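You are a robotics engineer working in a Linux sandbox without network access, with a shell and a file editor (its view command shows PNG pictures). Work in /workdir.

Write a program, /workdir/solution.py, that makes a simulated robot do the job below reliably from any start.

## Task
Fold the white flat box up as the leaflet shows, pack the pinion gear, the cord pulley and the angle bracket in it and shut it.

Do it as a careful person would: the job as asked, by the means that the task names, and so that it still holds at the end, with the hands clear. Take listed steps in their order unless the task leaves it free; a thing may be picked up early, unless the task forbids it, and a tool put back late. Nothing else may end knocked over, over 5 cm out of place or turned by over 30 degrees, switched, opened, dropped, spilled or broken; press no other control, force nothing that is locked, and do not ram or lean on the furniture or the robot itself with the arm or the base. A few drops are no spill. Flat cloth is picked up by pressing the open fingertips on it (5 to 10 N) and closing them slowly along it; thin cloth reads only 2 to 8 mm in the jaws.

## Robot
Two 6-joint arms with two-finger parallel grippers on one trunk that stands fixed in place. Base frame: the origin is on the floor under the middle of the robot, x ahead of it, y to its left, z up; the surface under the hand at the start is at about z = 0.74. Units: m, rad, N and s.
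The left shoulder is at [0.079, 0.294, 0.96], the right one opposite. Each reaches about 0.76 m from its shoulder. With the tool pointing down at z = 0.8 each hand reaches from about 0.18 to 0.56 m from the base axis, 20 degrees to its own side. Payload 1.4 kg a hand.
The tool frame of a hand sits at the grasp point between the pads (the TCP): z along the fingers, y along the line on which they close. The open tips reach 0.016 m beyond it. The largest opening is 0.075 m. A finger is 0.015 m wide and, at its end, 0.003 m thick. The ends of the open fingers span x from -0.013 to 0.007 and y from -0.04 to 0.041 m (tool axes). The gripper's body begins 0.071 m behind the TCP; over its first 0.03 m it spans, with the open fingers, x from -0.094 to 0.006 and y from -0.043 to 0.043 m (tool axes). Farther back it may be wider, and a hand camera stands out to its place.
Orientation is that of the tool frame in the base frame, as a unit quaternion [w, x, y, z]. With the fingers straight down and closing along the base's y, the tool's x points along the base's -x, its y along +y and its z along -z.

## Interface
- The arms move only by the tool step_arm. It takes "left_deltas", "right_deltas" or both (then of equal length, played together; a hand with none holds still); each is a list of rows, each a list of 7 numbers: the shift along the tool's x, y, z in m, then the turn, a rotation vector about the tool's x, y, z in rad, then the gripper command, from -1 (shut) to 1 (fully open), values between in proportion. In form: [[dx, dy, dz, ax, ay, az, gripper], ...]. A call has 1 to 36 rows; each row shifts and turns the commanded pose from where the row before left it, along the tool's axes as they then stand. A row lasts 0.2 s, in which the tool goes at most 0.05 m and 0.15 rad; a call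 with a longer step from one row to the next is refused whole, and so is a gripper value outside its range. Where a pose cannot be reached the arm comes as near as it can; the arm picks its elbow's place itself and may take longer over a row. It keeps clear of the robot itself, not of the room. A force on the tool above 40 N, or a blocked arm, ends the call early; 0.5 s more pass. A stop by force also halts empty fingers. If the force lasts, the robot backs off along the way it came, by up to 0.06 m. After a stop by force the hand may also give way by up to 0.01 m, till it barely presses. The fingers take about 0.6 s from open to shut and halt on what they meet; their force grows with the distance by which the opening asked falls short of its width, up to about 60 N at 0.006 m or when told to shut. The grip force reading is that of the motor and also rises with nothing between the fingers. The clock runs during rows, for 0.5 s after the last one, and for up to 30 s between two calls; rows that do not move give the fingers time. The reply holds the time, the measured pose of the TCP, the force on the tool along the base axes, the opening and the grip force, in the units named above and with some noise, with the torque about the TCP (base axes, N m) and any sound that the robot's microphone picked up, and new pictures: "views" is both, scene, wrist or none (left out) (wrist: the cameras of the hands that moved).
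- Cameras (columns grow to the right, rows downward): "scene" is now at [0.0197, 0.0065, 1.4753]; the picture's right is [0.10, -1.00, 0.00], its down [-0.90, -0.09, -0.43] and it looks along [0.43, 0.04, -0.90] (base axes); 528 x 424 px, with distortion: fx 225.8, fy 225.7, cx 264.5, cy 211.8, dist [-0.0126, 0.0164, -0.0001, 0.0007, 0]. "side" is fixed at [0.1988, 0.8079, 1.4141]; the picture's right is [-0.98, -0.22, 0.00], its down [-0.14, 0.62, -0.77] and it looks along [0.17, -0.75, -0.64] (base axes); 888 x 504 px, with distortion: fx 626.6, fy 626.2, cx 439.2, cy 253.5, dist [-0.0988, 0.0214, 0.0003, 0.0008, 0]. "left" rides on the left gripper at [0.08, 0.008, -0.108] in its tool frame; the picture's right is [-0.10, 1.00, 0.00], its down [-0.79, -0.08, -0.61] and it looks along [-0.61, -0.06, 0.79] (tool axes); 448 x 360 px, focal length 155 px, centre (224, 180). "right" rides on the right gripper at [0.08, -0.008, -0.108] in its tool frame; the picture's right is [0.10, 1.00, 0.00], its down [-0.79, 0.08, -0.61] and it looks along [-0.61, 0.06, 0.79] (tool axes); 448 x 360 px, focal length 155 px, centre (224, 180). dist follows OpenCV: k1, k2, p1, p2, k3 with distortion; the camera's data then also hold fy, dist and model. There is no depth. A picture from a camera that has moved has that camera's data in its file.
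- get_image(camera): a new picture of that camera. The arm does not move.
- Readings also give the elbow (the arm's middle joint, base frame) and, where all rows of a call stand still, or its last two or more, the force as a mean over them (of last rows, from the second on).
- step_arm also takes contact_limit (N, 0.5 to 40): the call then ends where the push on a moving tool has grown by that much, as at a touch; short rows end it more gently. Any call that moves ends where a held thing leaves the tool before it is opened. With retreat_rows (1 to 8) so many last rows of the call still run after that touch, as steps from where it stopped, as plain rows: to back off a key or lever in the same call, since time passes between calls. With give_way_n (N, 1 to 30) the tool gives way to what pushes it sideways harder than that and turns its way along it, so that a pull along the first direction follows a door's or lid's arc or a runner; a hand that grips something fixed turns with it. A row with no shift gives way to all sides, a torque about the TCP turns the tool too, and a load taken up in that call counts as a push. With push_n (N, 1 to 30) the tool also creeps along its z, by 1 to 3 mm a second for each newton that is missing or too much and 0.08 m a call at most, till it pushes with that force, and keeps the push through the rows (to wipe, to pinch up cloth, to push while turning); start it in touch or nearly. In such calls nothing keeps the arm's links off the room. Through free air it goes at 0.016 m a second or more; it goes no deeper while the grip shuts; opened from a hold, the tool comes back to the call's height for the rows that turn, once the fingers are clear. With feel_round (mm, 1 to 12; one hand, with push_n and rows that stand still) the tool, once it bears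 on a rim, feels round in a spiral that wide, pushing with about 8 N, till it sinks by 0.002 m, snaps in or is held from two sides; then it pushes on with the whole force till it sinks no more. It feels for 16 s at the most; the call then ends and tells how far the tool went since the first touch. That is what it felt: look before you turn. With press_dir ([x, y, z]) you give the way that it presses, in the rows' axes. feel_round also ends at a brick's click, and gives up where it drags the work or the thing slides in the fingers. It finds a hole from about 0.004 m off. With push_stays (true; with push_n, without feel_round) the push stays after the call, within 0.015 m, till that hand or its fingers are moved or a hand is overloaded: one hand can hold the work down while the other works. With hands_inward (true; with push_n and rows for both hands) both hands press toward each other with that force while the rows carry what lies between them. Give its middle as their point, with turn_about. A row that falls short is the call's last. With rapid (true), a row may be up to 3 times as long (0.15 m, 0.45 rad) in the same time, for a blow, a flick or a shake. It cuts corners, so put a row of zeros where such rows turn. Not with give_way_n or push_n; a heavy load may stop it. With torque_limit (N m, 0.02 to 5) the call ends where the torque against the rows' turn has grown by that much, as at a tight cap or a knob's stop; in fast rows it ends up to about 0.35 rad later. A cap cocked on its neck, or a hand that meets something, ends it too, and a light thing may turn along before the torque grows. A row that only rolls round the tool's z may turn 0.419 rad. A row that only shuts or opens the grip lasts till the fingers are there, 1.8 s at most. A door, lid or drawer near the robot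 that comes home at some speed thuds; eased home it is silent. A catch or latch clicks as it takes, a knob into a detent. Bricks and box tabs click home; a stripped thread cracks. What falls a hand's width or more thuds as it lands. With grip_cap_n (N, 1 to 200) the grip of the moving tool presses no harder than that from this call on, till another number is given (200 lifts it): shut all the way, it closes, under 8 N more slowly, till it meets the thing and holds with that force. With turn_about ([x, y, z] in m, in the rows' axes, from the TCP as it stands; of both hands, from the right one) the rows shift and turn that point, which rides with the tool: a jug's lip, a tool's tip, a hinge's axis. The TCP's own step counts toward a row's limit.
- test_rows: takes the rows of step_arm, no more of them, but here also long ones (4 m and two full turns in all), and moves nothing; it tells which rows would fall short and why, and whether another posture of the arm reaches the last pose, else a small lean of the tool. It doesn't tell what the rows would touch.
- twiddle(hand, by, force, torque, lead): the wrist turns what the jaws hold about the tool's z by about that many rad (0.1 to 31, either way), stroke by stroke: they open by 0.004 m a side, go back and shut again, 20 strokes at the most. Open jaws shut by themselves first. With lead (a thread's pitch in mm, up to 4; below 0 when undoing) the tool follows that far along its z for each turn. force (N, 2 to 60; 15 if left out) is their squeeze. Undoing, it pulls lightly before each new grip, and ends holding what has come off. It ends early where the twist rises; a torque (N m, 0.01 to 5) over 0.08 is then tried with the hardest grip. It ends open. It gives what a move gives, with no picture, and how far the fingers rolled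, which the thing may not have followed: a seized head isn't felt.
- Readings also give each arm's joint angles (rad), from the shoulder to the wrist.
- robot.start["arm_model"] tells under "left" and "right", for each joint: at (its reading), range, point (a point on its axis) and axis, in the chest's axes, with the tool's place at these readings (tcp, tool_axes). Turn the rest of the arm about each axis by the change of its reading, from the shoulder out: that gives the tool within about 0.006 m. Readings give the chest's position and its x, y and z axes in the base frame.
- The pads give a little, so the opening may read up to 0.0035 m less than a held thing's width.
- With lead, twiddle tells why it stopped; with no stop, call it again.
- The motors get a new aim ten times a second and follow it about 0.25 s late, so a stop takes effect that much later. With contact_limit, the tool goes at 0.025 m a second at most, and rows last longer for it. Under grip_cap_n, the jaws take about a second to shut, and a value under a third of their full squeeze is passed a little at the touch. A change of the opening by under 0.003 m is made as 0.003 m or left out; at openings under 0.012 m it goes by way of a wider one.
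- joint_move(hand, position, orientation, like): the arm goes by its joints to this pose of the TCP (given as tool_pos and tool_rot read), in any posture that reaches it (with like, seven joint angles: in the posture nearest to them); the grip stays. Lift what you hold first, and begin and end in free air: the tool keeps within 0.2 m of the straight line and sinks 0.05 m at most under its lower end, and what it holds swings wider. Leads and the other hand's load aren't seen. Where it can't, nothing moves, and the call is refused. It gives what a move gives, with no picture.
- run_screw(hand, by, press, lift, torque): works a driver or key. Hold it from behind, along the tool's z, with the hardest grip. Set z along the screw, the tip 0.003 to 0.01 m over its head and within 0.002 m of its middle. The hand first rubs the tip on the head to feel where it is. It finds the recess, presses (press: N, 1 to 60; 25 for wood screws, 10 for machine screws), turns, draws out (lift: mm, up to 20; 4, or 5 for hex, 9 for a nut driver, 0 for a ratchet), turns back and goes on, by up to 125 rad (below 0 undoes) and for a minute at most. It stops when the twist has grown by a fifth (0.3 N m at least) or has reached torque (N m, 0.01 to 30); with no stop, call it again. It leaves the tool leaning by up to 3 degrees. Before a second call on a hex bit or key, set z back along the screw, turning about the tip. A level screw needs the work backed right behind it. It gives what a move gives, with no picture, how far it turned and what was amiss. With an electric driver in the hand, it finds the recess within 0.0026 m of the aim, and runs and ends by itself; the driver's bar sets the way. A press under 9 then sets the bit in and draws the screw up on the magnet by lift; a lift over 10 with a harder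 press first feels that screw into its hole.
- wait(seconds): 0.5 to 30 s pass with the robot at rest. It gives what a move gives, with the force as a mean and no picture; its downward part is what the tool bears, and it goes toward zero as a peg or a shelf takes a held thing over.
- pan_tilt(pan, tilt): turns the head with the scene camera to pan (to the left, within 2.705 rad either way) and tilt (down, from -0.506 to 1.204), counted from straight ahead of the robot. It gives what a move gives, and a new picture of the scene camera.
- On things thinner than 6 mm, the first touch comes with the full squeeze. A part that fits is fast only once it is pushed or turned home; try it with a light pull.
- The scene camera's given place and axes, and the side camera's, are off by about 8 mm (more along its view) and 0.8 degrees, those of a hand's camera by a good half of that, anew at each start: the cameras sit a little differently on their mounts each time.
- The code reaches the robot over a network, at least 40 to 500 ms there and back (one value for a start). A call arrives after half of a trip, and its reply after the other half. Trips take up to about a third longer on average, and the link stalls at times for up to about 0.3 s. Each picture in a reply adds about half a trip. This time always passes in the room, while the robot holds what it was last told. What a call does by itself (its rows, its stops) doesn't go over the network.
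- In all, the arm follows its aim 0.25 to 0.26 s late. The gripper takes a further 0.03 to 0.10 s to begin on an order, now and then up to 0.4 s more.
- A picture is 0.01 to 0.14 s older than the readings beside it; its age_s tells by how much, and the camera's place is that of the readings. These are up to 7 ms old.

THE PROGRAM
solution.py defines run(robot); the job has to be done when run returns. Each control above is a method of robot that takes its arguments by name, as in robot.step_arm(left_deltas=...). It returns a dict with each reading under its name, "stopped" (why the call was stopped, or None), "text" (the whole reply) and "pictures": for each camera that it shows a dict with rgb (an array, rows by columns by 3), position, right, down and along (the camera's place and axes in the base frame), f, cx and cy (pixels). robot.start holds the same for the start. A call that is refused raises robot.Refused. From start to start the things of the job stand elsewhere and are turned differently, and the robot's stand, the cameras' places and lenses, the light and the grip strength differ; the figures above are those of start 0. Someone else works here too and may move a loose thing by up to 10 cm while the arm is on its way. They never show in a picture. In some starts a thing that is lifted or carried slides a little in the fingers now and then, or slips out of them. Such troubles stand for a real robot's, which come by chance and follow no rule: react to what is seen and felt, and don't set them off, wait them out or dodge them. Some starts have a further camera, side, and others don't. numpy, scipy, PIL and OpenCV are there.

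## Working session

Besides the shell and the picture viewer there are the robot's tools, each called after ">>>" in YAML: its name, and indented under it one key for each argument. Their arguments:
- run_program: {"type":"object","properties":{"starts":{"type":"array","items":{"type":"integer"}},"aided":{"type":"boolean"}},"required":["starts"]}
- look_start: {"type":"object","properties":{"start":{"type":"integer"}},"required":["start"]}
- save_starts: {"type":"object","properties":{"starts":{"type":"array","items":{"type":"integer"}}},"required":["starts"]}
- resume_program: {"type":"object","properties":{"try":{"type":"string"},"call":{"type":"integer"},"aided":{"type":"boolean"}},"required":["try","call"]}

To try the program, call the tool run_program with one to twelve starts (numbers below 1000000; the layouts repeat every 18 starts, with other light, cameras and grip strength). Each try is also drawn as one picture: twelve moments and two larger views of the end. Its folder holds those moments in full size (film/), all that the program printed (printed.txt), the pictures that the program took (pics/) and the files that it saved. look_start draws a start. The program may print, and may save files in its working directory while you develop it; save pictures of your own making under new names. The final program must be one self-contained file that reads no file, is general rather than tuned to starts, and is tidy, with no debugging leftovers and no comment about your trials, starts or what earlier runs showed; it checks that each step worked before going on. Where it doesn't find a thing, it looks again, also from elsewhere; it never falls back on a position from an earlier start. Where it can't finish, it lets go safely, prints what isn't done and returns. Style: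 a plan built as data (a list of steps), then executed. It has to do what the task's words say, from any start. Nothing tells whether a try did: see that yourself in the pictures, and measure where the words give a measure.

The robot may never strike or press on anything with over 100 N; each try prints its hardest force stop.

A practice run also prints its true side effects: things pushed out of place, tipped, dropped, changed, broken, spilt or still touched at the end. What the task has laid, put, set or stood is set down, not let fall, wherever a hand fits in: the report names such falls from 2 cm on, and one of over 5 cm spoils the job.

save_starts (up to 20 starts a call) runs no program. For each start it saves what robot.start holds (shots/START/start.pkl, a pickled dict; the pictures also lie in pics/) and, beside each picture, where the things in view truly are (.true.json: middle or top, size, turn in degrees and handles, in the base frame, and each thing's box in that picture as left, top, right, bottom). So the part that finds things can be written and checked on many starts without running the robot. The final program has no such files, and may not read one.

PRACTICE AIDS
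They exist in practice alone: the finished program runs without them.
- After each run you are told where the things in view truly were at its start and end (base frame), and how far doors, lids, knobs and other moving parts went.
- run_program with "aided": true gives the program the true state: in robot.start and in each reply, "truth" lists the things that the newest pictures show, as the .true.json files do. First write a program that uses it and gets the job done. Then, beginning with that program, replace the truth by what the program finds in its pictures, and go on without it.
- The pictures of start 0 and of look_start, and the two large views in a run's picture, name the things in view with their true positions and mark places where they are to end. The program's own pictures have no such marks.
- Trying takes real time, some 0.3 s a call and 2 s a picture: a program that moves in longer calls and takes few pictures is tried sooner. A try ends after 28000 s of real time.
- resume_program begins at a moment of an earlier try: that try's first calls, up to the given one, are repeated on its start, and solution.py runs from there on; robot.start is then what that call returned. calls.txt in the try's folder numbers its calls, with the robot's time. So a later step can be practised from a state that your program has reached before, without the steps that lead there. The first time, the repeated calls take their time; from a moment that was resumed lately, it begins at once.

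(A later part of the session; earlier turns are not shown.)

View /workdir/tmp/a.png

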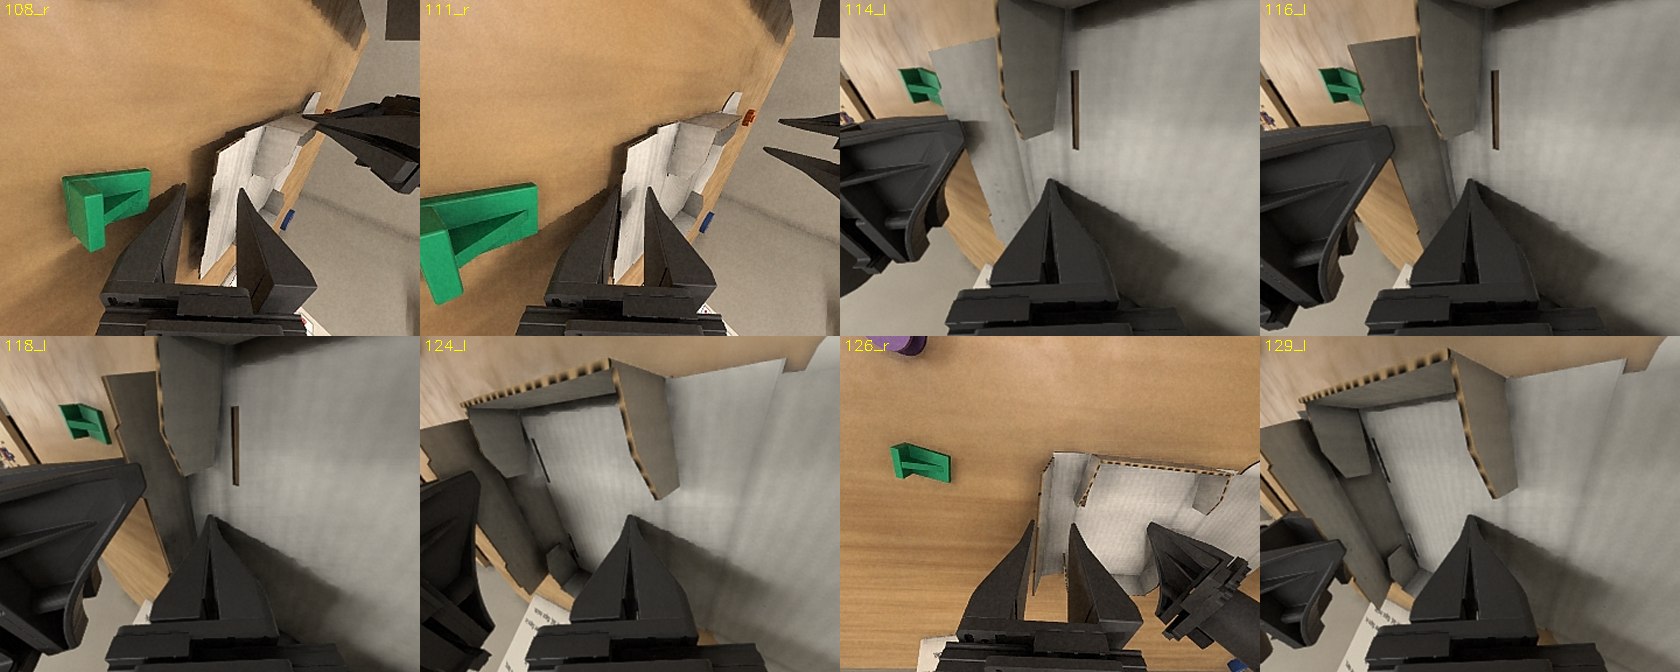

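```bash
cd /workdir && wc -l dev/*.py && cat dev/core.py
```

```text
  145 dev/arm.py
   48 dev/base.py
  159 dev/core.py
   45 dev/flat.py
   22 dev/model.py
   52 dev/mot.py
   16 dev/sheet.py
  179 dev/skills.py
   20 dev/vis.py
  686 total
from scipy.optimize import least_squares
from dataclasses import dataclass, field, replace
H=('left','right'); SIGN={'left':-1,'right':1}; OTHER={'left':'right','right':'left'}
MOUNT={'left':(np.array([.08,.008,-.108]),rv([-0.4975,-0.548,1.6016])),'right':(np.array([.08,-.008,-.108]),rv([-0.5335,-0.4835,1.4152]))}
TIPS=np.array([[.005,-.0391,.0165],[.005,.0391,.0165]]); TIP=np.array([0,0,.0165]); UP=np.array([0,0,1.]); OPEN=.075
KP=np.array([80,80,80,10,10,10.]); FLEX=np.radians([0,.07,.1,.8,1.,0]); TABLE=.74; GIVE=.55*FLEX
class Trouble(Exception): pass
class Aim:
    """where a point of the tool (off, tool axes) is to be, with the tool's axes, the opening and the force to exert"""
    def __init__(s,p,R,off=TIP,grip=None,force=(0,0,0),free=False):
        s.p,s.R,s.off,s.grip,s.force,s.free=np.array(p,float),R,np.array(off,float),grip,np.array(force,float),free
    def but(s,**k): return Aim(**{**s.__dict__,**k})
    def moved(s,d,**k): return s.but(p=s.p+d,**k)
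    @property
    def tcp(s): return s.p-s.R@s.off
    def toward(s,o,t):
        p0=s.tcp+s.R@o.off if not np.allclose(s.off[[0,2]],o.off[[0,2]]) or s.off[1]*o.off[1]<=0 else None
        a=s if p0 is None else s.but(p=p0,off=o.off); mix=lambda x,y:x+(y-x)*t
        return Aim(mix(a.p,o.p),s.R@rv(logR(s.R.T@o.R)*t),mix(a.off,o.off),o.grip if o.grip<=0 else mix(s.grip,o.grip),mix(s.force,o.force))
class Arm:
    def __init__(s,h,model,r):
        s.h=h; s.kin=Kin(model); s.x=np.zeros(18); s.fr=np.c_[np.radians([.25,.95,.65,.55,.55,.45]),np.zeros(6)]
        s.P=np.array([np.diag([(.3*d)**2,(.4*d)**2]) for d in s.fr[:,0]]); s.read(r); s.reset(OPEN)
    def reset(s,grip):
        s.qc=s.q.copy(); s.qd=s.q.copy(); s.cmd=s.kin.fk(s.q); s.side=np.zeros(6); p,R=s.pose(s.q); s.aim=Aim(p+R@TIP,R,grip=grip)
    def read(s,r):
        q0=np.array(r[s.h+'_joint angles'])[IDX]; p=np.array(r[s.h+'_tool_pos']); J=s.kin.jac(q0)[:3]
        s.q=q0+J.T@np.linalg.solve(J@J.T+.03*np.eye(3),p-s.kin.fk(q0)[0]); s.width=r[s.h+'_grip_width']; s.squeeze=r[s.h+'_grasp_force']
    def grav(s,q):
        p,R,P,A=s.kin.fk(q,True); C=np.array([.5*(P[1]+P[2]),.5*(P[2]+P[3]),.5*(P[3]+P[4]),P[5],p+R@[-.044,0,-.08]]); m=np.array([1.47,.98,.47,.4,.6])
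        return np.array([A[j]@cross(m[max(j-1,0):]@(C[max(j-1,0):]-P[j]),[0,0,-9.81]) for j in range(6)])
    def slack(s,q,x=None,g=None):
        x=s.x if x is None else x
        return x[:6]+(FLEX+x[12:18])*(s.grav(q) if g is None else g)
    def pose(s,q): return s.kin.fk(q+s.slack(q))
    def load(s):
        e=s.qc-s.q-s.fr[:,1]; return KP*(e-np.clip(e,-s.fr[:,0],s.fr[:,0]))
    def true(s): return s.kin.fk(s.q+s.slack(s.q)-GIVE*s.load())
    def point(s,off=None):
        p,R=s.true(); return p+R@(s.aim.off if off is None else off)
    def touched(s,z):
        p=s.point(); J=s.kin.jac(s.q); j=(J[:3]+cross(J[3:].T,p-s.true()[0]).T)[2]; w=np.array([1,1,1,.3,.3,.3]); s.x[:6]+=w*j*(TABLE+z-p[2])/(w*j@j); print('   dz',round((TABLE+z-p[2])*1e3,1))
    def force(s):
        J=s.kin.jac(s.q); J=J[:3]+cross(J[3:].T,s.kin.fk(s.q)[1]@s.aim.off).T; w=1/(KP*s.fr[:,0])
        return np.linalg.lstsq(J.T*w[:,None],w*KP*(s.qc-s.q-s.fr[:,1]),rcond=None)[0]
    def camera(s,q,x=None,g=None):
        x=s.x if x is None else x; p,R=s.kin.fk(q+s.slack(q,x,g)); m=MOUNT[s.h]
        return p+R@(m[0]+x[6:9]),R@rv(x[9:12])@m[1]
    def solve(s,a,q0=None):
        if q0 is None:
            d=a.tcp-s.kin.pt[0]; q0=np.array([np.arctan2(d[1],d[0])*np.sign(s.kin.ax[0,2]),.6,1.3,1.,1.57,0])
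            R=s.kin.fk(q0)[1]; q0[5]=np.clip(np.sign(s.kin.fk(q0,True)[3][5]@R[:,2])*logR(R.T@a.R)[2],-2,2)
        q,e=s.kin.ik(a.tcp,a.R,q0+s.slack(q0),lim=False); q=q-s.slack(q-s.x[:6])
        return q,(min((q-s.kin.rng[:,0]).min(),(s.kin.rng[:,1]-q).min()) if e<1e-3 else -1)
    def row(s,q,a):
        tau=s.kin.jac(q).T@np.r_[a.force,cross(a.R@a.off,a.force)]; q=q+GIVE*tau; s.aim=a
        s.side=np.clip(s.side+(q-s.qd)/np.radians(.08),-1,1); s.qd=q
        s.qc=q+s.side*s.fr[:,0]+s.fr[:,1]+tau/KP; p,R=s.kin.fk(s.qc); p0,R0=s.cmd
        d,t=R0.T@(p-p0),logR(R0.T@R); cut=min(1,.049/(np.linalg.norm(d)+1e-9),.147/(np.linalg.norm(t)+1e-9)); s.cmd=(p0+R0@d*cut,R0@rv(t*cut))
        return [*map(float,d*cut),*map(float,t*cut),float(np.clip(a.grip/.0375-1,-1,1))]
    def learn(s,q_before):
        moved=s.q-q_before; far=np.linalg.norm(moved)
        for j in range(6):
            s.P[j]+=np.diag([.03,.1])*s.fr[j,0]**2*min(1,.15+far)
            h=np.array([s.side[j],1]); e=s.qd[j]-s.q[j]
            if abs(s.side[j])<.9 or (abs(moved[j])<.001 and e*s.side[j]<0): continue
            k=s.P[j]@h/(h@s.P[j]@h+(.15*s.fr[j,0])**2); s.fr[j]+=k*e; s.P[j]-=np.outer(k,h@s.P[j]); s.fr[j,0]=np.clip(s.fr[j,0],.002,.04)
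class Rig:
    def __init__(s,robot):
        s.rb=robot; s.r=robot.start; s.arm={h:Arm(h,robot.start['arm_model'][h],s.r) for h in H}; s.n=0; s.T={}
    def note(s,r):
        s.n+=1
        for t in r.get('truth') or []: s.T[t['name'].replace('white flat box ','')]=dict(t,at=s.n)
    def plan(s,P,v,w):
        """the rows' aims and joint angles for lists of aims, one list a hand"""
        out={h:[] for h in P}; cur={h:(s.arm[h].aim,s.arm[h].qd) for h in P}
        for i in range(max(map(len,P.values()))):
            nxt={}; k=1
            for h in P:
                A=s.arm[h]; a,q=cur[h]; b=P[h][i] if i<len(P[h]) and P[h][i] else a.but(free=False); b=b.but(grip=a.grip) if b.grip is None else b; qb=None
                if b.free:
                    qb,m=A.solve(b)
                    if m<.04: raise Trouble(f'{h} hand cannot reach {b.p} {qb} {m}')
                    F=[A.kin.fk(q+(qb-q)*t) for t in np.linspace(0,1,7)]
                    k=max(k,*(6*max(np.linalg.norm(f[0]-g[0])/.04,np.linalg.norm(logR(f[1].T@g[1]))/.125) for f,g in zip(F,F[1:])))
                else:
                    d,f=np.linalg.norm(b.tcp-a.tcp),np.linalg.norm((b.force-a.force)*[1,1,.4]); t=np.linalg.norm(logR(a.R.T@b.R))
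                    k=max(k,d/v,t/w,f/1.5,(d+.005*f)/.04,(t+.02*f)/.135)
                nxt[h]=(b,qb)
            k=int(np.ceil(k-1e-6))
            for h in P:
                A=s.arm[h]; a,q=q0=cur[h]; b,qb=nxt[h]
                for t in np.arange(1,k+1)/k:
                    c=a.toward(b,t)
                    if b.free: q=q0[1]+(qb-q0[1])*t
                    else:
                        q,m=A.solve(c,q)
                        if m<.04: raise Trouble(f'{h} hand cannot reach {c.p} {q} {m}')
                    out[h].append((q,c))
                cur[h]=(b,q)
        return out
    def move(s,v=.025,w=.075,hold=1,touch=False,cap=None,**P):
        P={h:a if isinstance(a,list) else [a] for h,a in P.items()}; seq=s.plan(P,v,w); N=len(next(iter(seq.values()))); size=36-hold
        for i in range(0,N,size):
            kw={'grip_cap_n':cap} if cap else {}; before={h:s.arm[h].q for h in P}
            for h in P:
                kw[h+'_deltas']=[s.arm[h].row(*x) for x in seq[h][i:i+size]+seq[h][-1:]*(hold if i+size>=N else 0)]
            r=s.r=s.rb.step_arm(**kw); s.note(r)
            extra=[l for l in r['text'].split('\n') if not l.startswith(('clock','left_','right_','chest','head','left joints','right joints','truth','stops so'))]
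            if extra: print('   !!',s.n,[e[:190] for e in extra])
            if 'out of reach' in r['text']: raise Trouble('short')
            for h in H: s.arm[h].read(r)
            cut=[h for h in P if r['stopped'] or 'commanded pose is now' in r['text'] and h+' hand' in r['text']]
            for h in P:
                A=s.arm[h]
                if h in cut: A.reset(A.aim.grip)
                elif not touch and not A.aim.force.any(): A.learn(before[h])
            if cut: return False
        return True
    def grip(s,h,g,cap=None):
        A=s.arm[h]; A.aim=A.aim.but(grip=g); row=[0.]*6+[g/.0375-1]
        r=s.r=s.rb.step_arm(**{h+'_deltas':[row,row]},**({'grip_cap_n':cap} if cap else {})); s.note(r)
        for k in H: s.arm[k].read(r)
        return A.width
    def settle(s,*hs,tol=.001,n=3):
        for i in range(n):
            todo=[h for h in hs if np.linalg.norm(s.arm[h].point()-s.arm[h].aim.p)>tol]
            if not todo: break
            for h in todo:
                A=s.arm[h]; q,_=A.solve(A.aim,A.qd); e=q-A.q; big=abs(e)*np.maximum(np.linalg.norm(A.kin.jac(q)[:3],axis=0),.05)>tol/3
                A.side=np.where(big,np.sign(e),A.side); A.qd=q
            s.move(**{h:None for h in todo})
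    def pic(s,cam,name=None):
        r=s.rb.get_image(camera=cam); s.note(r); c=r['pictures'][cam]
        if cam in H: A=s.arm[cam]; c=with_T(c,*A.camera(A.q)); c['q']=A.q; c['load']=A.load()
        if name: pickle.dump(dict(pic=c,cam=cam,T=s.T,n=s.n,arms={h:(*s.arm[h].true(),s.arm[h].width) for h in H}),open(f'{s.n:03d}_{name}.pkl','wb'))
        return c
    def mark(s,name):
        d={k:v for k,v in s.__dict__.items() if k not in ('rb','r')}; d['arm']={h:{**a.__dict__,'kin':a.kin.__dict__,'aim':a.aim.__dict__} for h,a in s.arm.items()}
        pickle.dump(d,open(name+'.state','wb')); print('MARK',name,'call',s.n,'clock',s.r['clock'])
def restore(robot,fn,cls=None):
    cls=cls or Rig; b=cls.__new__(cls); b.__dict__=pickle.load(open(fn,'rb')); b.rb=robot; b.r=robot.start
    for h,d in b.arm.items():
        a=Arm.__new__(Arm); a.__dict__=d; k=Kin.__new__(Kin); k.__dict__=d['kin']; a.kin=k; a.aim=Aim(**d['aim']); b.arm[h]=a
    return b
def calibrate(A,obs):
    c0=obs[0][0]; m=MOUNT[A.h]; gs=proj(with_T(c0,*m),TIPS)
    T=[[find_tip(c['rgb'],g) for g in gs] for c,f in obs]; T=np.median([t for t in T if t[0] is not None and t[1] is not None],0)
    G=[A.grav(c['q']) for c,f in obs]; W=[np.linalg.inv(np.linalg.cholesky(np.linalg.inv(f['A'])*.25+np.diag([.0005]*3+[.002]*3)**2)) for c,f in obs]
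    def res(x):
        r=[]
        for (c,f),g,w in zip(obs,G,W):
            p,R=A.camera(c['q'],x,g); r+=list(w@np.r_[p-f['p'],logR(R@f['R'].T)])
        r+=list(((proj(with_T(c0,m[0]+x[6:9],rv(x[9:12])@m[1]),TIPS)-T)/.25).ravel())
        return np.r_[r,x/np.r_[.015,.015,.015,.045,.045,.045,[.004]*3,[.01]*3,np.radians([.01,.04,.05,.3,.5,.01])]]
    o=least_squares(res,A.x,x_scale=.01,loss='soft_l1'); A.x=o.x; p,R=A.pose(A.qd); A.aim=A.aim.but(p=p+R@A.aim.off,R=R); return o.cost
def hand(face=0,lean=0,pitch=0):
    """tool axes in the box frame. face: turn of the flare from +v (ccw); lean: top toward the right as seen facing; pitch: top toward the flare"""
    return Rz(face)@Ry(lean)@Rx(-pitch)@Rz(90)@DOWN
```

```bash
cd /workdir && cat dev/skills.py && cat dev/model.py && cat tmp/e2.py && cat mk.sh
```

```text
sin=lambda d:np.sin(np.radians(d)); cos=lambda d:np.cos(np.radians(d))
AHEAD=Rz(-90)
class Job(Rig):
    def sync(s):
        t=s.T['white flat box']; s.box=np.array([*t['centre'][:2],t['yaw']])
    def frame(s,box=None):
        x,y,yaw=s.box if box is None else box; return np.array([x,y,TABLE]),Rz(yaw)
    def at(s,h,p,R,finger=0,grip=None,force=(0,0,0),span=None,off=None,box=None,**k):
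        """aim given in the box frame (mm) for the right hand, mirrored for the left; finger: 0 between the tips, 1 or -1 the tip on the tool's +y or -y side"""
        O,B=s.frame(box); M=np.diag([SIGN[h],1,1.]); m=np.diag([1,SIGN[h],1.])
        off=TIP+[0,finger*(grip if span is None else span)/2 if finger else 0,0] if off is None else np.array(off)
        return Aim(O+B@M@np.array(p)*1e-3,B@M@R@m,m@off,grip,B@M@np.array(force,float),**k)
    def where(s,h,off=None):
        O,B=s.frame(); return np.round(1e3*B.T@(s.arm[h].point(off)-O)*[SIGN[h],1,1],1)
    def home(s,h): return Aim([.3,-.29*SIGN[h],.93],AHEAD@hand(),free=True)
    def rise(s,h,z=.075):
        a=s.arm[h].aim; return a.moved(UP*max(0,TABLE+z-a.p[2]),force=(0,0,0),free=False)
    def over(s,h,a,z=.075):
        return [s.rise(h,z),a.moved(UP*max(0,TABLE+z-a.p[2]),force=(0,0,0),free=True),a.but(force=(0,0,0))]
    def away(s,*hs): s.move(v=.03,**{h:[s.rise(h),s.home(h)] for h in hs})
    def rep(s,tag,hs,*names):
        t=s.T['white flat box']; hs=[hs] if isinstance(hs,str) else hs
        print(f'{s.n:3d} {tag}',*[f"{h[0]}{s.where(h)} F{np.round(s.frame()[1].T@s.arm[h].force()*[SIGN[h],1,1],1)} w{s.arm[h].width*1e3:.1f} g{s.arm[h].squeeze:.0f}" for h in hs],
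              *[f"{n}={s.T[n]['now']:.0f}{'' if s.T[n]['at']==s.n else '?'}" for n in names if n in s.T],f"box{np.round(np.array(t['centre'])*1e3).astype(int)} {t['yaw']:.0f} t{t['tilt']}")
    def snap(s,cam,tag,hs,*names):
        s.pic(cam,cam[0] if cam!='scene' else 'c'); s.rep(tag,hs,*names)
    def calib_all(s):
        for h in H:
            obs=[]
            for p,R in (((20,30,113),hand(30)),((75,30,76),hand(0,35)),((50,0,75),hand(80,0,-20)),((30,40,64),hand(20,0,5)),((60,20,74),hand(10,15,-10))):
                s.move(hold=2,**{h:s.at(h,p,R,grip=OPEN,free=True,box=(.34,0,-90)),OTHER[h]:s.home(OTHER[h])}); c=s.pic(h,'cal'+h[0]); f=fit_cam(c,s.box)
                if f and f['n']>60: obs.append((c,f)); cost=calibrate(s.arm[h],obs)
            print(h,len(obs),round(cost,1),np.degrees(s.arm[h].x[:6]))
    def follow(s,hs,tol=.003,n=3,most=7):
        for i in range(n):
            e={h:(s.arm[h].aim.p-s.arm[h].point())*[1,1,0] for h in hs}
            if max(map(np.linalg.norm,e.values()))<tol: break
            P={}
            for h in hs:
                a=s.arm[h].aim; f=a.force+170*e[h]; f[:2]*=min(1,most/np.linalg.norm(f[:2])); P[h]=a.but(force=f,free=False)
            s.move(touch=True,**P)
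    def drag(s,goal):
        goal=np.array(goal,float); spot=lambda h,box,z=3,**k:s.at(h,(105,0,z),Rz((-90-box[2])*SIGN[h])@hand(0,20),grip=0,box=box,**k)
        s.move(**{h:s.over(h,spot(h,s.box,12)) for h in H}); s.move(touch=True,**{h:spot(h,s.box,force=(0,0,-7)) for h in H})
        way={}
        for h in H:
            s.arm[h].touched(.003); A=[spot(h,s.box+(goal-s.box)*t,force=(0,0,-4)) for t in np.linspace(0,1,5)]; d=A[-1].p-A[0].p; d/=np.linalg.norm(d)+.003
            way[h]=[a.but(force=a.force+2.2*d) for a in A]
        s.move(v=.014,touch=True,**way); s.rep('drag',H); s.follow(H); s.rep('drag',H)
        s.move(touch=True,hold=0,**{h:[s.arm[h].aim.but(force=(0,0,-3)),s.rise(h),s.home(h)] for h in H})
    def bite(s,h,u,a0,w):
        n=h+' side'; at=lambda lean,grip,span,N,z=3:s.at(h,(u,-30,z),hand(0,lean),FI,grip,(0,0,-N),span)
        g0=(86.5+37.5*cos(a0)-u)*1e-3; g=min(OPEN,g0+.011); lean=np.degrees(.003/g0)+.7 if a0<5 else 0
        s.move(touch=True,**{h:s.over(h,at(lean,g,g,0,9),.04)+[at(lean,g,g,20)]}); s.arm[h].touched(.003); s.rep('press',h)
        s.move(touch=True,cap=18,hold=3,**{h:at(lean,0,g0,20)})
        s.move(touch=True,w=w,hold=0,**{h:at(-33,0,g0-.006,20)}); s.rep('lifted',h,n); g=min(OPEN,g0+.008)
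        s.move(touch=True,cap=200,w=.12,**{h:[at(-33,g,g,8),at(-15,g,g,0,35)]}); s.snap(h,'rest',h,n); s.sync()
    def lift_side(s,h):
        for i in range(4):
            a=s.T[h+' side']['now']
            if a<5: s.bite(h,74,0,.12)
            elif a<13: s.bite(h,55,a,.055)
    def stand_side(s,h,trials=((4,0),)):
        o=OTHER[h]; n=h+' side'; N=(n,h+' front ear'); a0=s.T[n]['now']; R=hand(10,38)
        def arc(a,f,gap=0):
            p=max(38,min(a,64)); w=np.array([cos(a),0,sin(a)]); t=np.array([-sin(a),0,cos(a)]); x=np.array([cos(max(a,38)),0,sin(max(a,38))])
            return s.at(h,np.array([86.5,0,1.4])+37.5*w-1.5*t-9*x+[gap,0,0],hand(0,90-p),-FI,.028,f*t)
        s.move(touch=True,**{o:s.over(o,s.press(o,(18,0),0,R).moved(.008*UP))+[s.press(o,(18,0),20,R)],h:s.over(h,arc(a0,0,18),.04)}); s.arm[o].touched(.003); s.snap(h,'ready',h,*N); s.sync()
        held=s.arm[o].aim; lean=lambda a:held.but(force=held.force-.45*a.force*[1,1,0],free=False)
        for way in ([arc(a0,0,2),arc(a0+8,2.5),arc(max(a0+15,42),4.6),arc(60,5.4),arc(78,5.5),arc(95,5.5)],):
            s.move(touch=True,v=.012,**{h:way,o:[lean(a) for a in way]}); s.rep('push',h,*N)
        for hard,secs in trials:
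            way=[arc(95,5),arc(112,5.6),arc(130,5.6),arc(141,6),arc(143,6).but(force=arc(143,6).force-hard*UP)]
            s.move(touch=True,v=.012,**{h:way,o:[lean(a) for a in way]}); s.snap(h,f'push {hard}',h,*N)
            if secs: s.note(s.rb.wait(seconds=secs)); s.snap(h,f'held {secs}',h,*N)
            way=[arc(135,4),arc(115,1),arc(90,0),arc(76,0)]
            s.move(touch=True,**{h:way,o:[lean(a) for a in way]}); s.snap(h,'stood',h,*N)
        s.move(**{h:way[-1].moved(.04*UP)}); s.away(*H); s.sync()
    def press(s,h,p,N,R=None,push=(0,0)):
        return s.at(h,(*p,3),hand(20,25) if R is None else R,grip=0,force=(*push,-N))
    def on(s,h,name,ang,p,R,*a,**k):
        """aim given on the flat blank (for the right half), carried along with a panel"""
        Q,t=panel(name,ang); return s.at(h,Q@np.array([*p,0.][:3])+t,Q@R,*a,**k)
    def upto(s,h,aims):
        A=s.arm[h]; q=A.qd
        for i,a in enumerate(aims):
            q,m=A.solve(a,q)
            if m<.05: return aims[:i]
        return aims
    def ear(s,h,end):
        e=f"{'back' if end>0 else 'front'} ear"; n=f'{h} {e}'; a0=s.T[n]['now']; s1=s.T[h+' side']['now']; s0=min(s1,79); first=a0
        R=axes((-cos(12),end*sin(12),0),(0,end,0))
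        at=lambda a,g,side=80,u=104.5:s.on(h,'right '+e,{'right side':side,'right '+e:a},(u,end*86.5),R,0,g)
        come=lambda u:at(a0,.03+(first-a0)*3e-4,s1,104.5).but(R=at(first,0,s0).R).moved(UP*(u-104.5)*1e-3)
        while s.arm[h].solve(come(150))[1]<.06 and first<50: first+=2
        print('to',first)
        s.move(**{h:[s.rise(h),come(150).but(free=True),come(104.5)]}); s.rep('round',h,n)
        s.move(touch=True,hold=2,**{h:[come(104.5).but(grip=.012),at(first,0,s0),None]}); s.rep('shut',h,n)
        way=s.upto(h,[at(a,0) for a in [*np.linspace(first,120,5)[1:],*range(122,152,2)]]); print('to',120+2*(len(way)-4))
        s.move(touch=True,w=.135,hold=2,**{h:way[:4]+way[-1:]}); s.rep('turned',h,n,h+' side')
        s.move(touch=True,w=.13,**{h:[at(115,0),at(97,0,86),at(82,0,91),at(82,.022,91),None,at(82,.022,91,150)]}); s.snap(h,'ear',h,n,h+' side'); s.sync()
    def ears(s,h):
        o=OTHER[h]; s.move(touch=True,**{o:s.over(o,s.press(o,(55,140),0,hand(10,35)).moved(.008*UP))+[s.press(o,(55,140),10,hand(10,35))]}); s.sync()
        s.ear(h,1); s.ear(h,-1); s.away(*H); s.sync()
    def raw(s,*a,**k): return s.at('right',*a,**k)
    def rep2(s,tag,*names):
        t=s.T['white flat box']; O,B=s.frame()
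        print(f'{s.n:3d} {tag}',*[f"{h[0]}{np.round(1e3*B.T@(s.arm[h].point()-O)).astype(int)} F{np.round(B.T@s.arm[h].force()).astype(int)} w{s.arm[h].width*1e3:.1f} g{s.arm[h].squeeze:.0f}" for h in H if s.arm[h].aim.p[2]<.92],
              *[f"{''.join(w[0] for w in n.split())}={s.T[n]['now']:.0f}{'' if s.T[n]['at']==s.n else '?'}" for n in names if n in s.T],f"box{np.round(np.array(t['centre'])*1e3).astype(int)} {t['yaw']:.0f} t{t['tilt']}")
    def take(s,h,name):
        t=s.T[name]; x,y=t['centre'][:2]; az=np.degrees(np.arctan2(y+.3*SIGN[h],x-.06))
        face=az if name!='angle bracket' else (t['yaw']-az+90)%180-90+az
        a=Aim([x,y,TABLE+.003],Rz(face)@AHEAD@hand(),grip=OPEN)
        s.move(**{h:s.over(h,a)}); s.grip(h,0,20); print(name,round(s.arm[h].width*1e3,1)); return face
    def put(s,h,x,y,face,z=.003):
        a=Aim([x,y,TABLE+z],Rz(face)@AHEAD@hand(),grip=0); g=s.arm[h].width+.016
        s.move(touch=True,**{h:s.over(h,a.moved(.01*UP))+[a.but(force=(0,0,-3))]}); s.move(touch=True,cap=200,**{h:[a.but(grip=g),None,a.moved(.075*UP,grip=g)]})
    def turn_box(s,goal):
        h='right'; a0=s.T['right side']['now']; R=axes((-cos(25),sin(25),0),(0,1,0)); goal=np.array(goal,float)
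        at=lambda g,u=106,box=None,N=0:s.on(h,'right side',{'right side':91},(u,15),R,0,g,(0,0,-N),box=box)
        mid=lambda b:b[:2]+(Rz(b[2])@[0,.052,0])[:2]
        def way(t):
            yaw=s.box[2]+(goal[2]-s.box[2])*t; m=mid(s.box)+(mid(goal)-mid(s.box))*t-[.015*np.sin(np.pi*t)*abs(goal[2]-s.box[2])/90,0]
            return np.r_[m-(Rz(yaw)@[0,.052,0])[:2],yaw]
        s.move(**{h:[s.rise(h),at(.032,150).but(free=True),at(.032)]}); s.move(touch=True,hold=2,**{h:[at(.012),at(0),None]})
        s.move(touch=True,w=.1,hold=2,**{h:[at(0,box=way(t)) for t in np.linspace(0,1,7)[1:]]})
        s.move(touch=True,**{h:[at(.025,box=goal),None,at(.025,150,goal)]}); s.snap(h,'turned',h,'right side'); s.sync()
    def hold(s,N=18,p=(-8,30),lean=-33):
        o='left'; a=s.raw((*p,3),hand(-90,lean),grip=0,force=(0,0,-N)); s.move(touch=True,**{o:s.over(o,a.moved(.008*UP))+[a]}); s.arm[o].touched(.003); s.sync()
    def tipped(s,a,pivot,deg):
        """an aim carried round a line along u through pivot (v, z in mm); positive lifts what lies behind it"""
        O,B=s.frame(); c=O+B@np.array([0,*pivot])*1e-3; Q=rv(B[:,0]*np.radians(deg)); return a.but(p=c+Q@(a.p-c),R=Q@a.R,free=False)
    def under_front(s):
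        h,o='right','left'; a0=s.T['left side']['now']; R=axes((-cos(25),-sin(25),0),(0,-1,0))
        at=lambda g,u=106:s.on(o,'right side',{'right side':91},(u,25),R,0,g)
        low=lambda v,z=4,g=.042:s.raw((-48,v,z),hand(-90,52),-FI,g)
        s.move(**{o:[s.rise(o),at(.032,150).but(free=True),at(.032)],h:s.over(h,low(-156,12),.05)}); s.move(touch=True,hold=2,**{o:[at(.012),at(0),None]})
        s.move(touch=True,**{o:s.tipped(at(0),(244,0),-3.6),h:low(-156)}); s.pic(h,'r'); s.rep2('tilted','front wall')
        s.move(touch=True,v=.015,**{h:low(-125)}); s.rep2('under','front wall')
        rest=lambda *a:s.tipped(at(*a),(244,0),-1.8)
        s.move(touch=True,**{o:[rest(0),rest(.025),None,rest(.025,160)],h:[None,None,None,low(-125,4,.022)]}); s.pic(h,'r'); s.rep2('rests','front wall')
    def raise_front(s):
        h,o='right','left'; N=('front wall','wall top','inner wall'); B=s.frame()[1]; U=-48
        d=lambda a:np.array([0,-cos(a),sin(a)]); n=lambda a:np.array([0,sin(a),cos(a)])
        def arc(a,f):
            p=max(38,min(a,55))
            return s.raw(np.array([U,-100,1.4])+40*d(a)-1.5*n(a)-11*d(max(a,38)),hand(-90,90-p),-FI,.018 if a<40 else .012,f*n(a))
        s.hold(23,(3,-78),-42); held=s.arm[o].aim; lean=lambda a:held.but(force=held.force-.15*a.force*[1,1,0],free=False); s.rep2('held',*N); k=1
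        for part in (((20,3),(42,5.4)),((60,6.6),(75,6.8)),((90,6.8),(102,6.8))):
            way=[arc(a,k*f) for a,f in part]; s.move(touch=True,v=.012,**{h:way,o:[lean(a) for a in way]}); s.pic(o,o[0]); s.rep2(f'A{part[-1][0]} k{k:.2f}',*N)
            k*=1+np.clip(150*(way[-1].p-s.arm[h].point())@B@n(part[-1][0])/part[-1][1],-.15,.15)
        s.note(s.rb.wait(seconds=6)); R=axes((0,1,0),(1,0,0))
        at=lambda a,b,g=0,f=0,v=-121,u=U:s.on(h,'inner wall',{'front wall':a,'wall top':b},(u,v),R,0,g,f*n(a))
        s.move(touch=True,v=.015,hold=2,**{h:[arc(85,3.5),arc(64,.5),at(0,66,.014),at(0,66),None],o:held.but(free=False)}); s.rep2('pinched',*N)
        s.move(**{o:[held.but(force=(0,0,0),free=False),held.moved(B@[0,.04,.05],force=(0,0,0),free=False)]}); s.hold(20,(-8,32),-35); way=s.upto(h,[at(a,66-a/8,0,min(3,a/8)) for a in range(8,53,4)]); print('to',4+4*len(way))
        s.move(touch=True,w=.1,hold=5,**{h:way[:-1:4]+way[-1:]}); s.pic(o,'l'); s.rep2('lifted',*N)
        s.move(touch=True,w=.12,**{h:[at(27,62),at(27,62,.028),None,at(27,62,.028,0,-160)]}); s.pic(h,h[0]); s.rep2('rest',*N); s.sync()
        if s.T['front wall']['now']<15 or s.T['wall top']['now']<35: raise Trouble('front')
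    def roll_front(s):
        h,o='right','left'; N=('front wall','wall top','inner wall','left front ear','left side'); B=s.frame()[1]; a0=s.T[N[0]]['now']
        def near(a,f,g=.046,back=0):
            out=1.5+8*np.tan(np.radians(max(0,40-a))); n=np.array([0,sin(a),cos(a)])
            return s.raw(np.array([-5,-62.5-30*cos(a),1.4+30*sin(a)])-out*n+back*np.array([0,-sin(50),cos(50)]),hand(-90,50),-FI,g,f*n)
        far=lambda v,z,lean,g,fv,fz:s.raw((-5,v,z),hand(-90,lean),FI,g*1e-3,(0,fv,fz))
        s.move(**{h:[s.rise(h,.1),near(a0-10,0,.056,50).but(free=True)]})
        held=s.arm[o].aim; lean=lambda f:held.but(force=held.force+B@[0,-f,0])
        s.move(touch=True,v=.012,**{h:[near(a0-10,0,.056),near(a0+5,1.5,.054),near(55,4.5,.052),near(72,6,.048),near(87,6.6,.044)],o:[None,lean(3)]}); s.pic(o,o[0]); s.rep2('up',*N)
        for step in ((-38,55,42,36,5,-1),(-35,42,22,33,2.5,-5),(-35,33,8,32,1,-8),(-38,25,0,27.5,0,-10),(-43,20,0,21,0,-11)):
            s.move(touch=True,v=.012,**{h:far(*step),o:lean(max(0,step[4]/2))})
            if step[1]<45: s.pic(o,o[0])
            s.rep2(f'roll{step[1]}',*N)
        mid=lambda g,z,f:s.raw((-5,-64+max(g,.009)*500,z),hand(-90),0,g,(0,0,-f))
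        s.move(touch=True,hold=3,**{h:[mid(.013,17,10)]}); s.pic(o,o[0]); s.rep2('pinch',*N)
        s.move(touch=True,hold=3,**{h:[mid(0,16,10)]}); s.pic(o,o[0]); s.rep2('shut',*N)
        s.move(touch=True,hold=3,**{h:[mid(0,14,20)]}); s.pic(o,o[0]); s.rep2('down',*N); s.mark('shut')
        s.move(touch=True,cap=200,**{h:[mid(0,18,0),mid(.009,18,0).but(grip=.025),None,mid(.009,70,0).but(grip=.025)]}); s.pic(h,h[0]); s.rep2('free',*N)
FI=1 if (hand()@[0,1,0])[0]<0 else -1
PLACE=(.352,0,-90)
SIDEWAYS=(.37,-.03,0)
def _half(pts): return pts+[(-u,v) for u,v in pts[::-1]]
PANEL={'base':(None,(0,0),(0,0),_half([(86.5,-62.5),(86.5,62.5)])),
 'front wall':('base',(0,-62.5),(0,-1),_half([(87,-100),(87,-62.5)])),
 'wall top':('front wall',(0,-100),(0,-1),_half([(83.5,-106.5),(83.5,-100)])),
 'inner wall':('wall top',(0,-106.5),(0,-1),_half([(81,-140),(83.5,-106.5)])),
 'back wall':('base',(0,62.5),(0,1),_half([(87,62.5),(87,100)])),
 'lid':('back wall',(0,100),(0,1),_half([(83,100),(83,216)])),
 'lid flap':('lid',(0,216),(0,1),_half([(78,216),(66,244.5)]))}
for _h,_k in (('right',1),('left',-1)):
    _m=lambda pts,kv=1:[(_k*u,kv*v) for u,v in pts][::_k*kv]
    PANEL[_h+' side']=('base',(86.5*_k,0),(_k,0),_m([(86.5,-59.5),(124,-59.5),(124,59.5),(86.5,59.5)]))
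    for _e,_n in ((1,'back'),(-1,'front')):
        PANEL[f'{_h} {_n} ear']=(_h+' side',(0,59.5*_e),(0,_e),_m([(90,59.5),(121.5,59.5),(121.5,86),(112,105),(90,105)],_e))
    PANEL[_h+' lid wing']=('lid',(82*_k,0),(_k,0),_m([(82,107),(95,113.5),(104.5,125.5),(111,139),(111,197.5),(82,208)]))
def panel(name,ang):
    """turn and shift that take a panel's points on the flat blank (mm, z=0 in the card's middle) to the box frame"""
    parent,at,out,_=PANEL[name]
    if parent is None: return np.eye(3),np.array([0,0,1.4])
    R,t=panel(parent,ang); Q=rv(np.radians(ang.get(name,0))*np.array([out[1],-out[0],0])); at=np.array([*at,0.])
    return R@Q,t+R@(at-Q@at)
def axes(along,flare):
    z=np.array(along,float); z/=np.linalg.norm(z); x=-np.array(flare,float); x-=z*(x@z); x/=np.linalg.norm(x); return np.c_[x,cross(z,x),z]
def run(robot):
    s=restore(robot,'/workdir/runs/031_start5/side.state',Job); s.sync()
    s.under_front(); s.sync(); s.raise_front(); s.mark('raised')
    s.roll_front(); s.away('right'); s.away('left'); s.snap('scene','front',(),'left side','right side'); s.mark('front')
cat dev/base.py dev/vis.py dev/flat.py dev/core.py dev/model.py dev/skills.py "$@" > solution.py
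```

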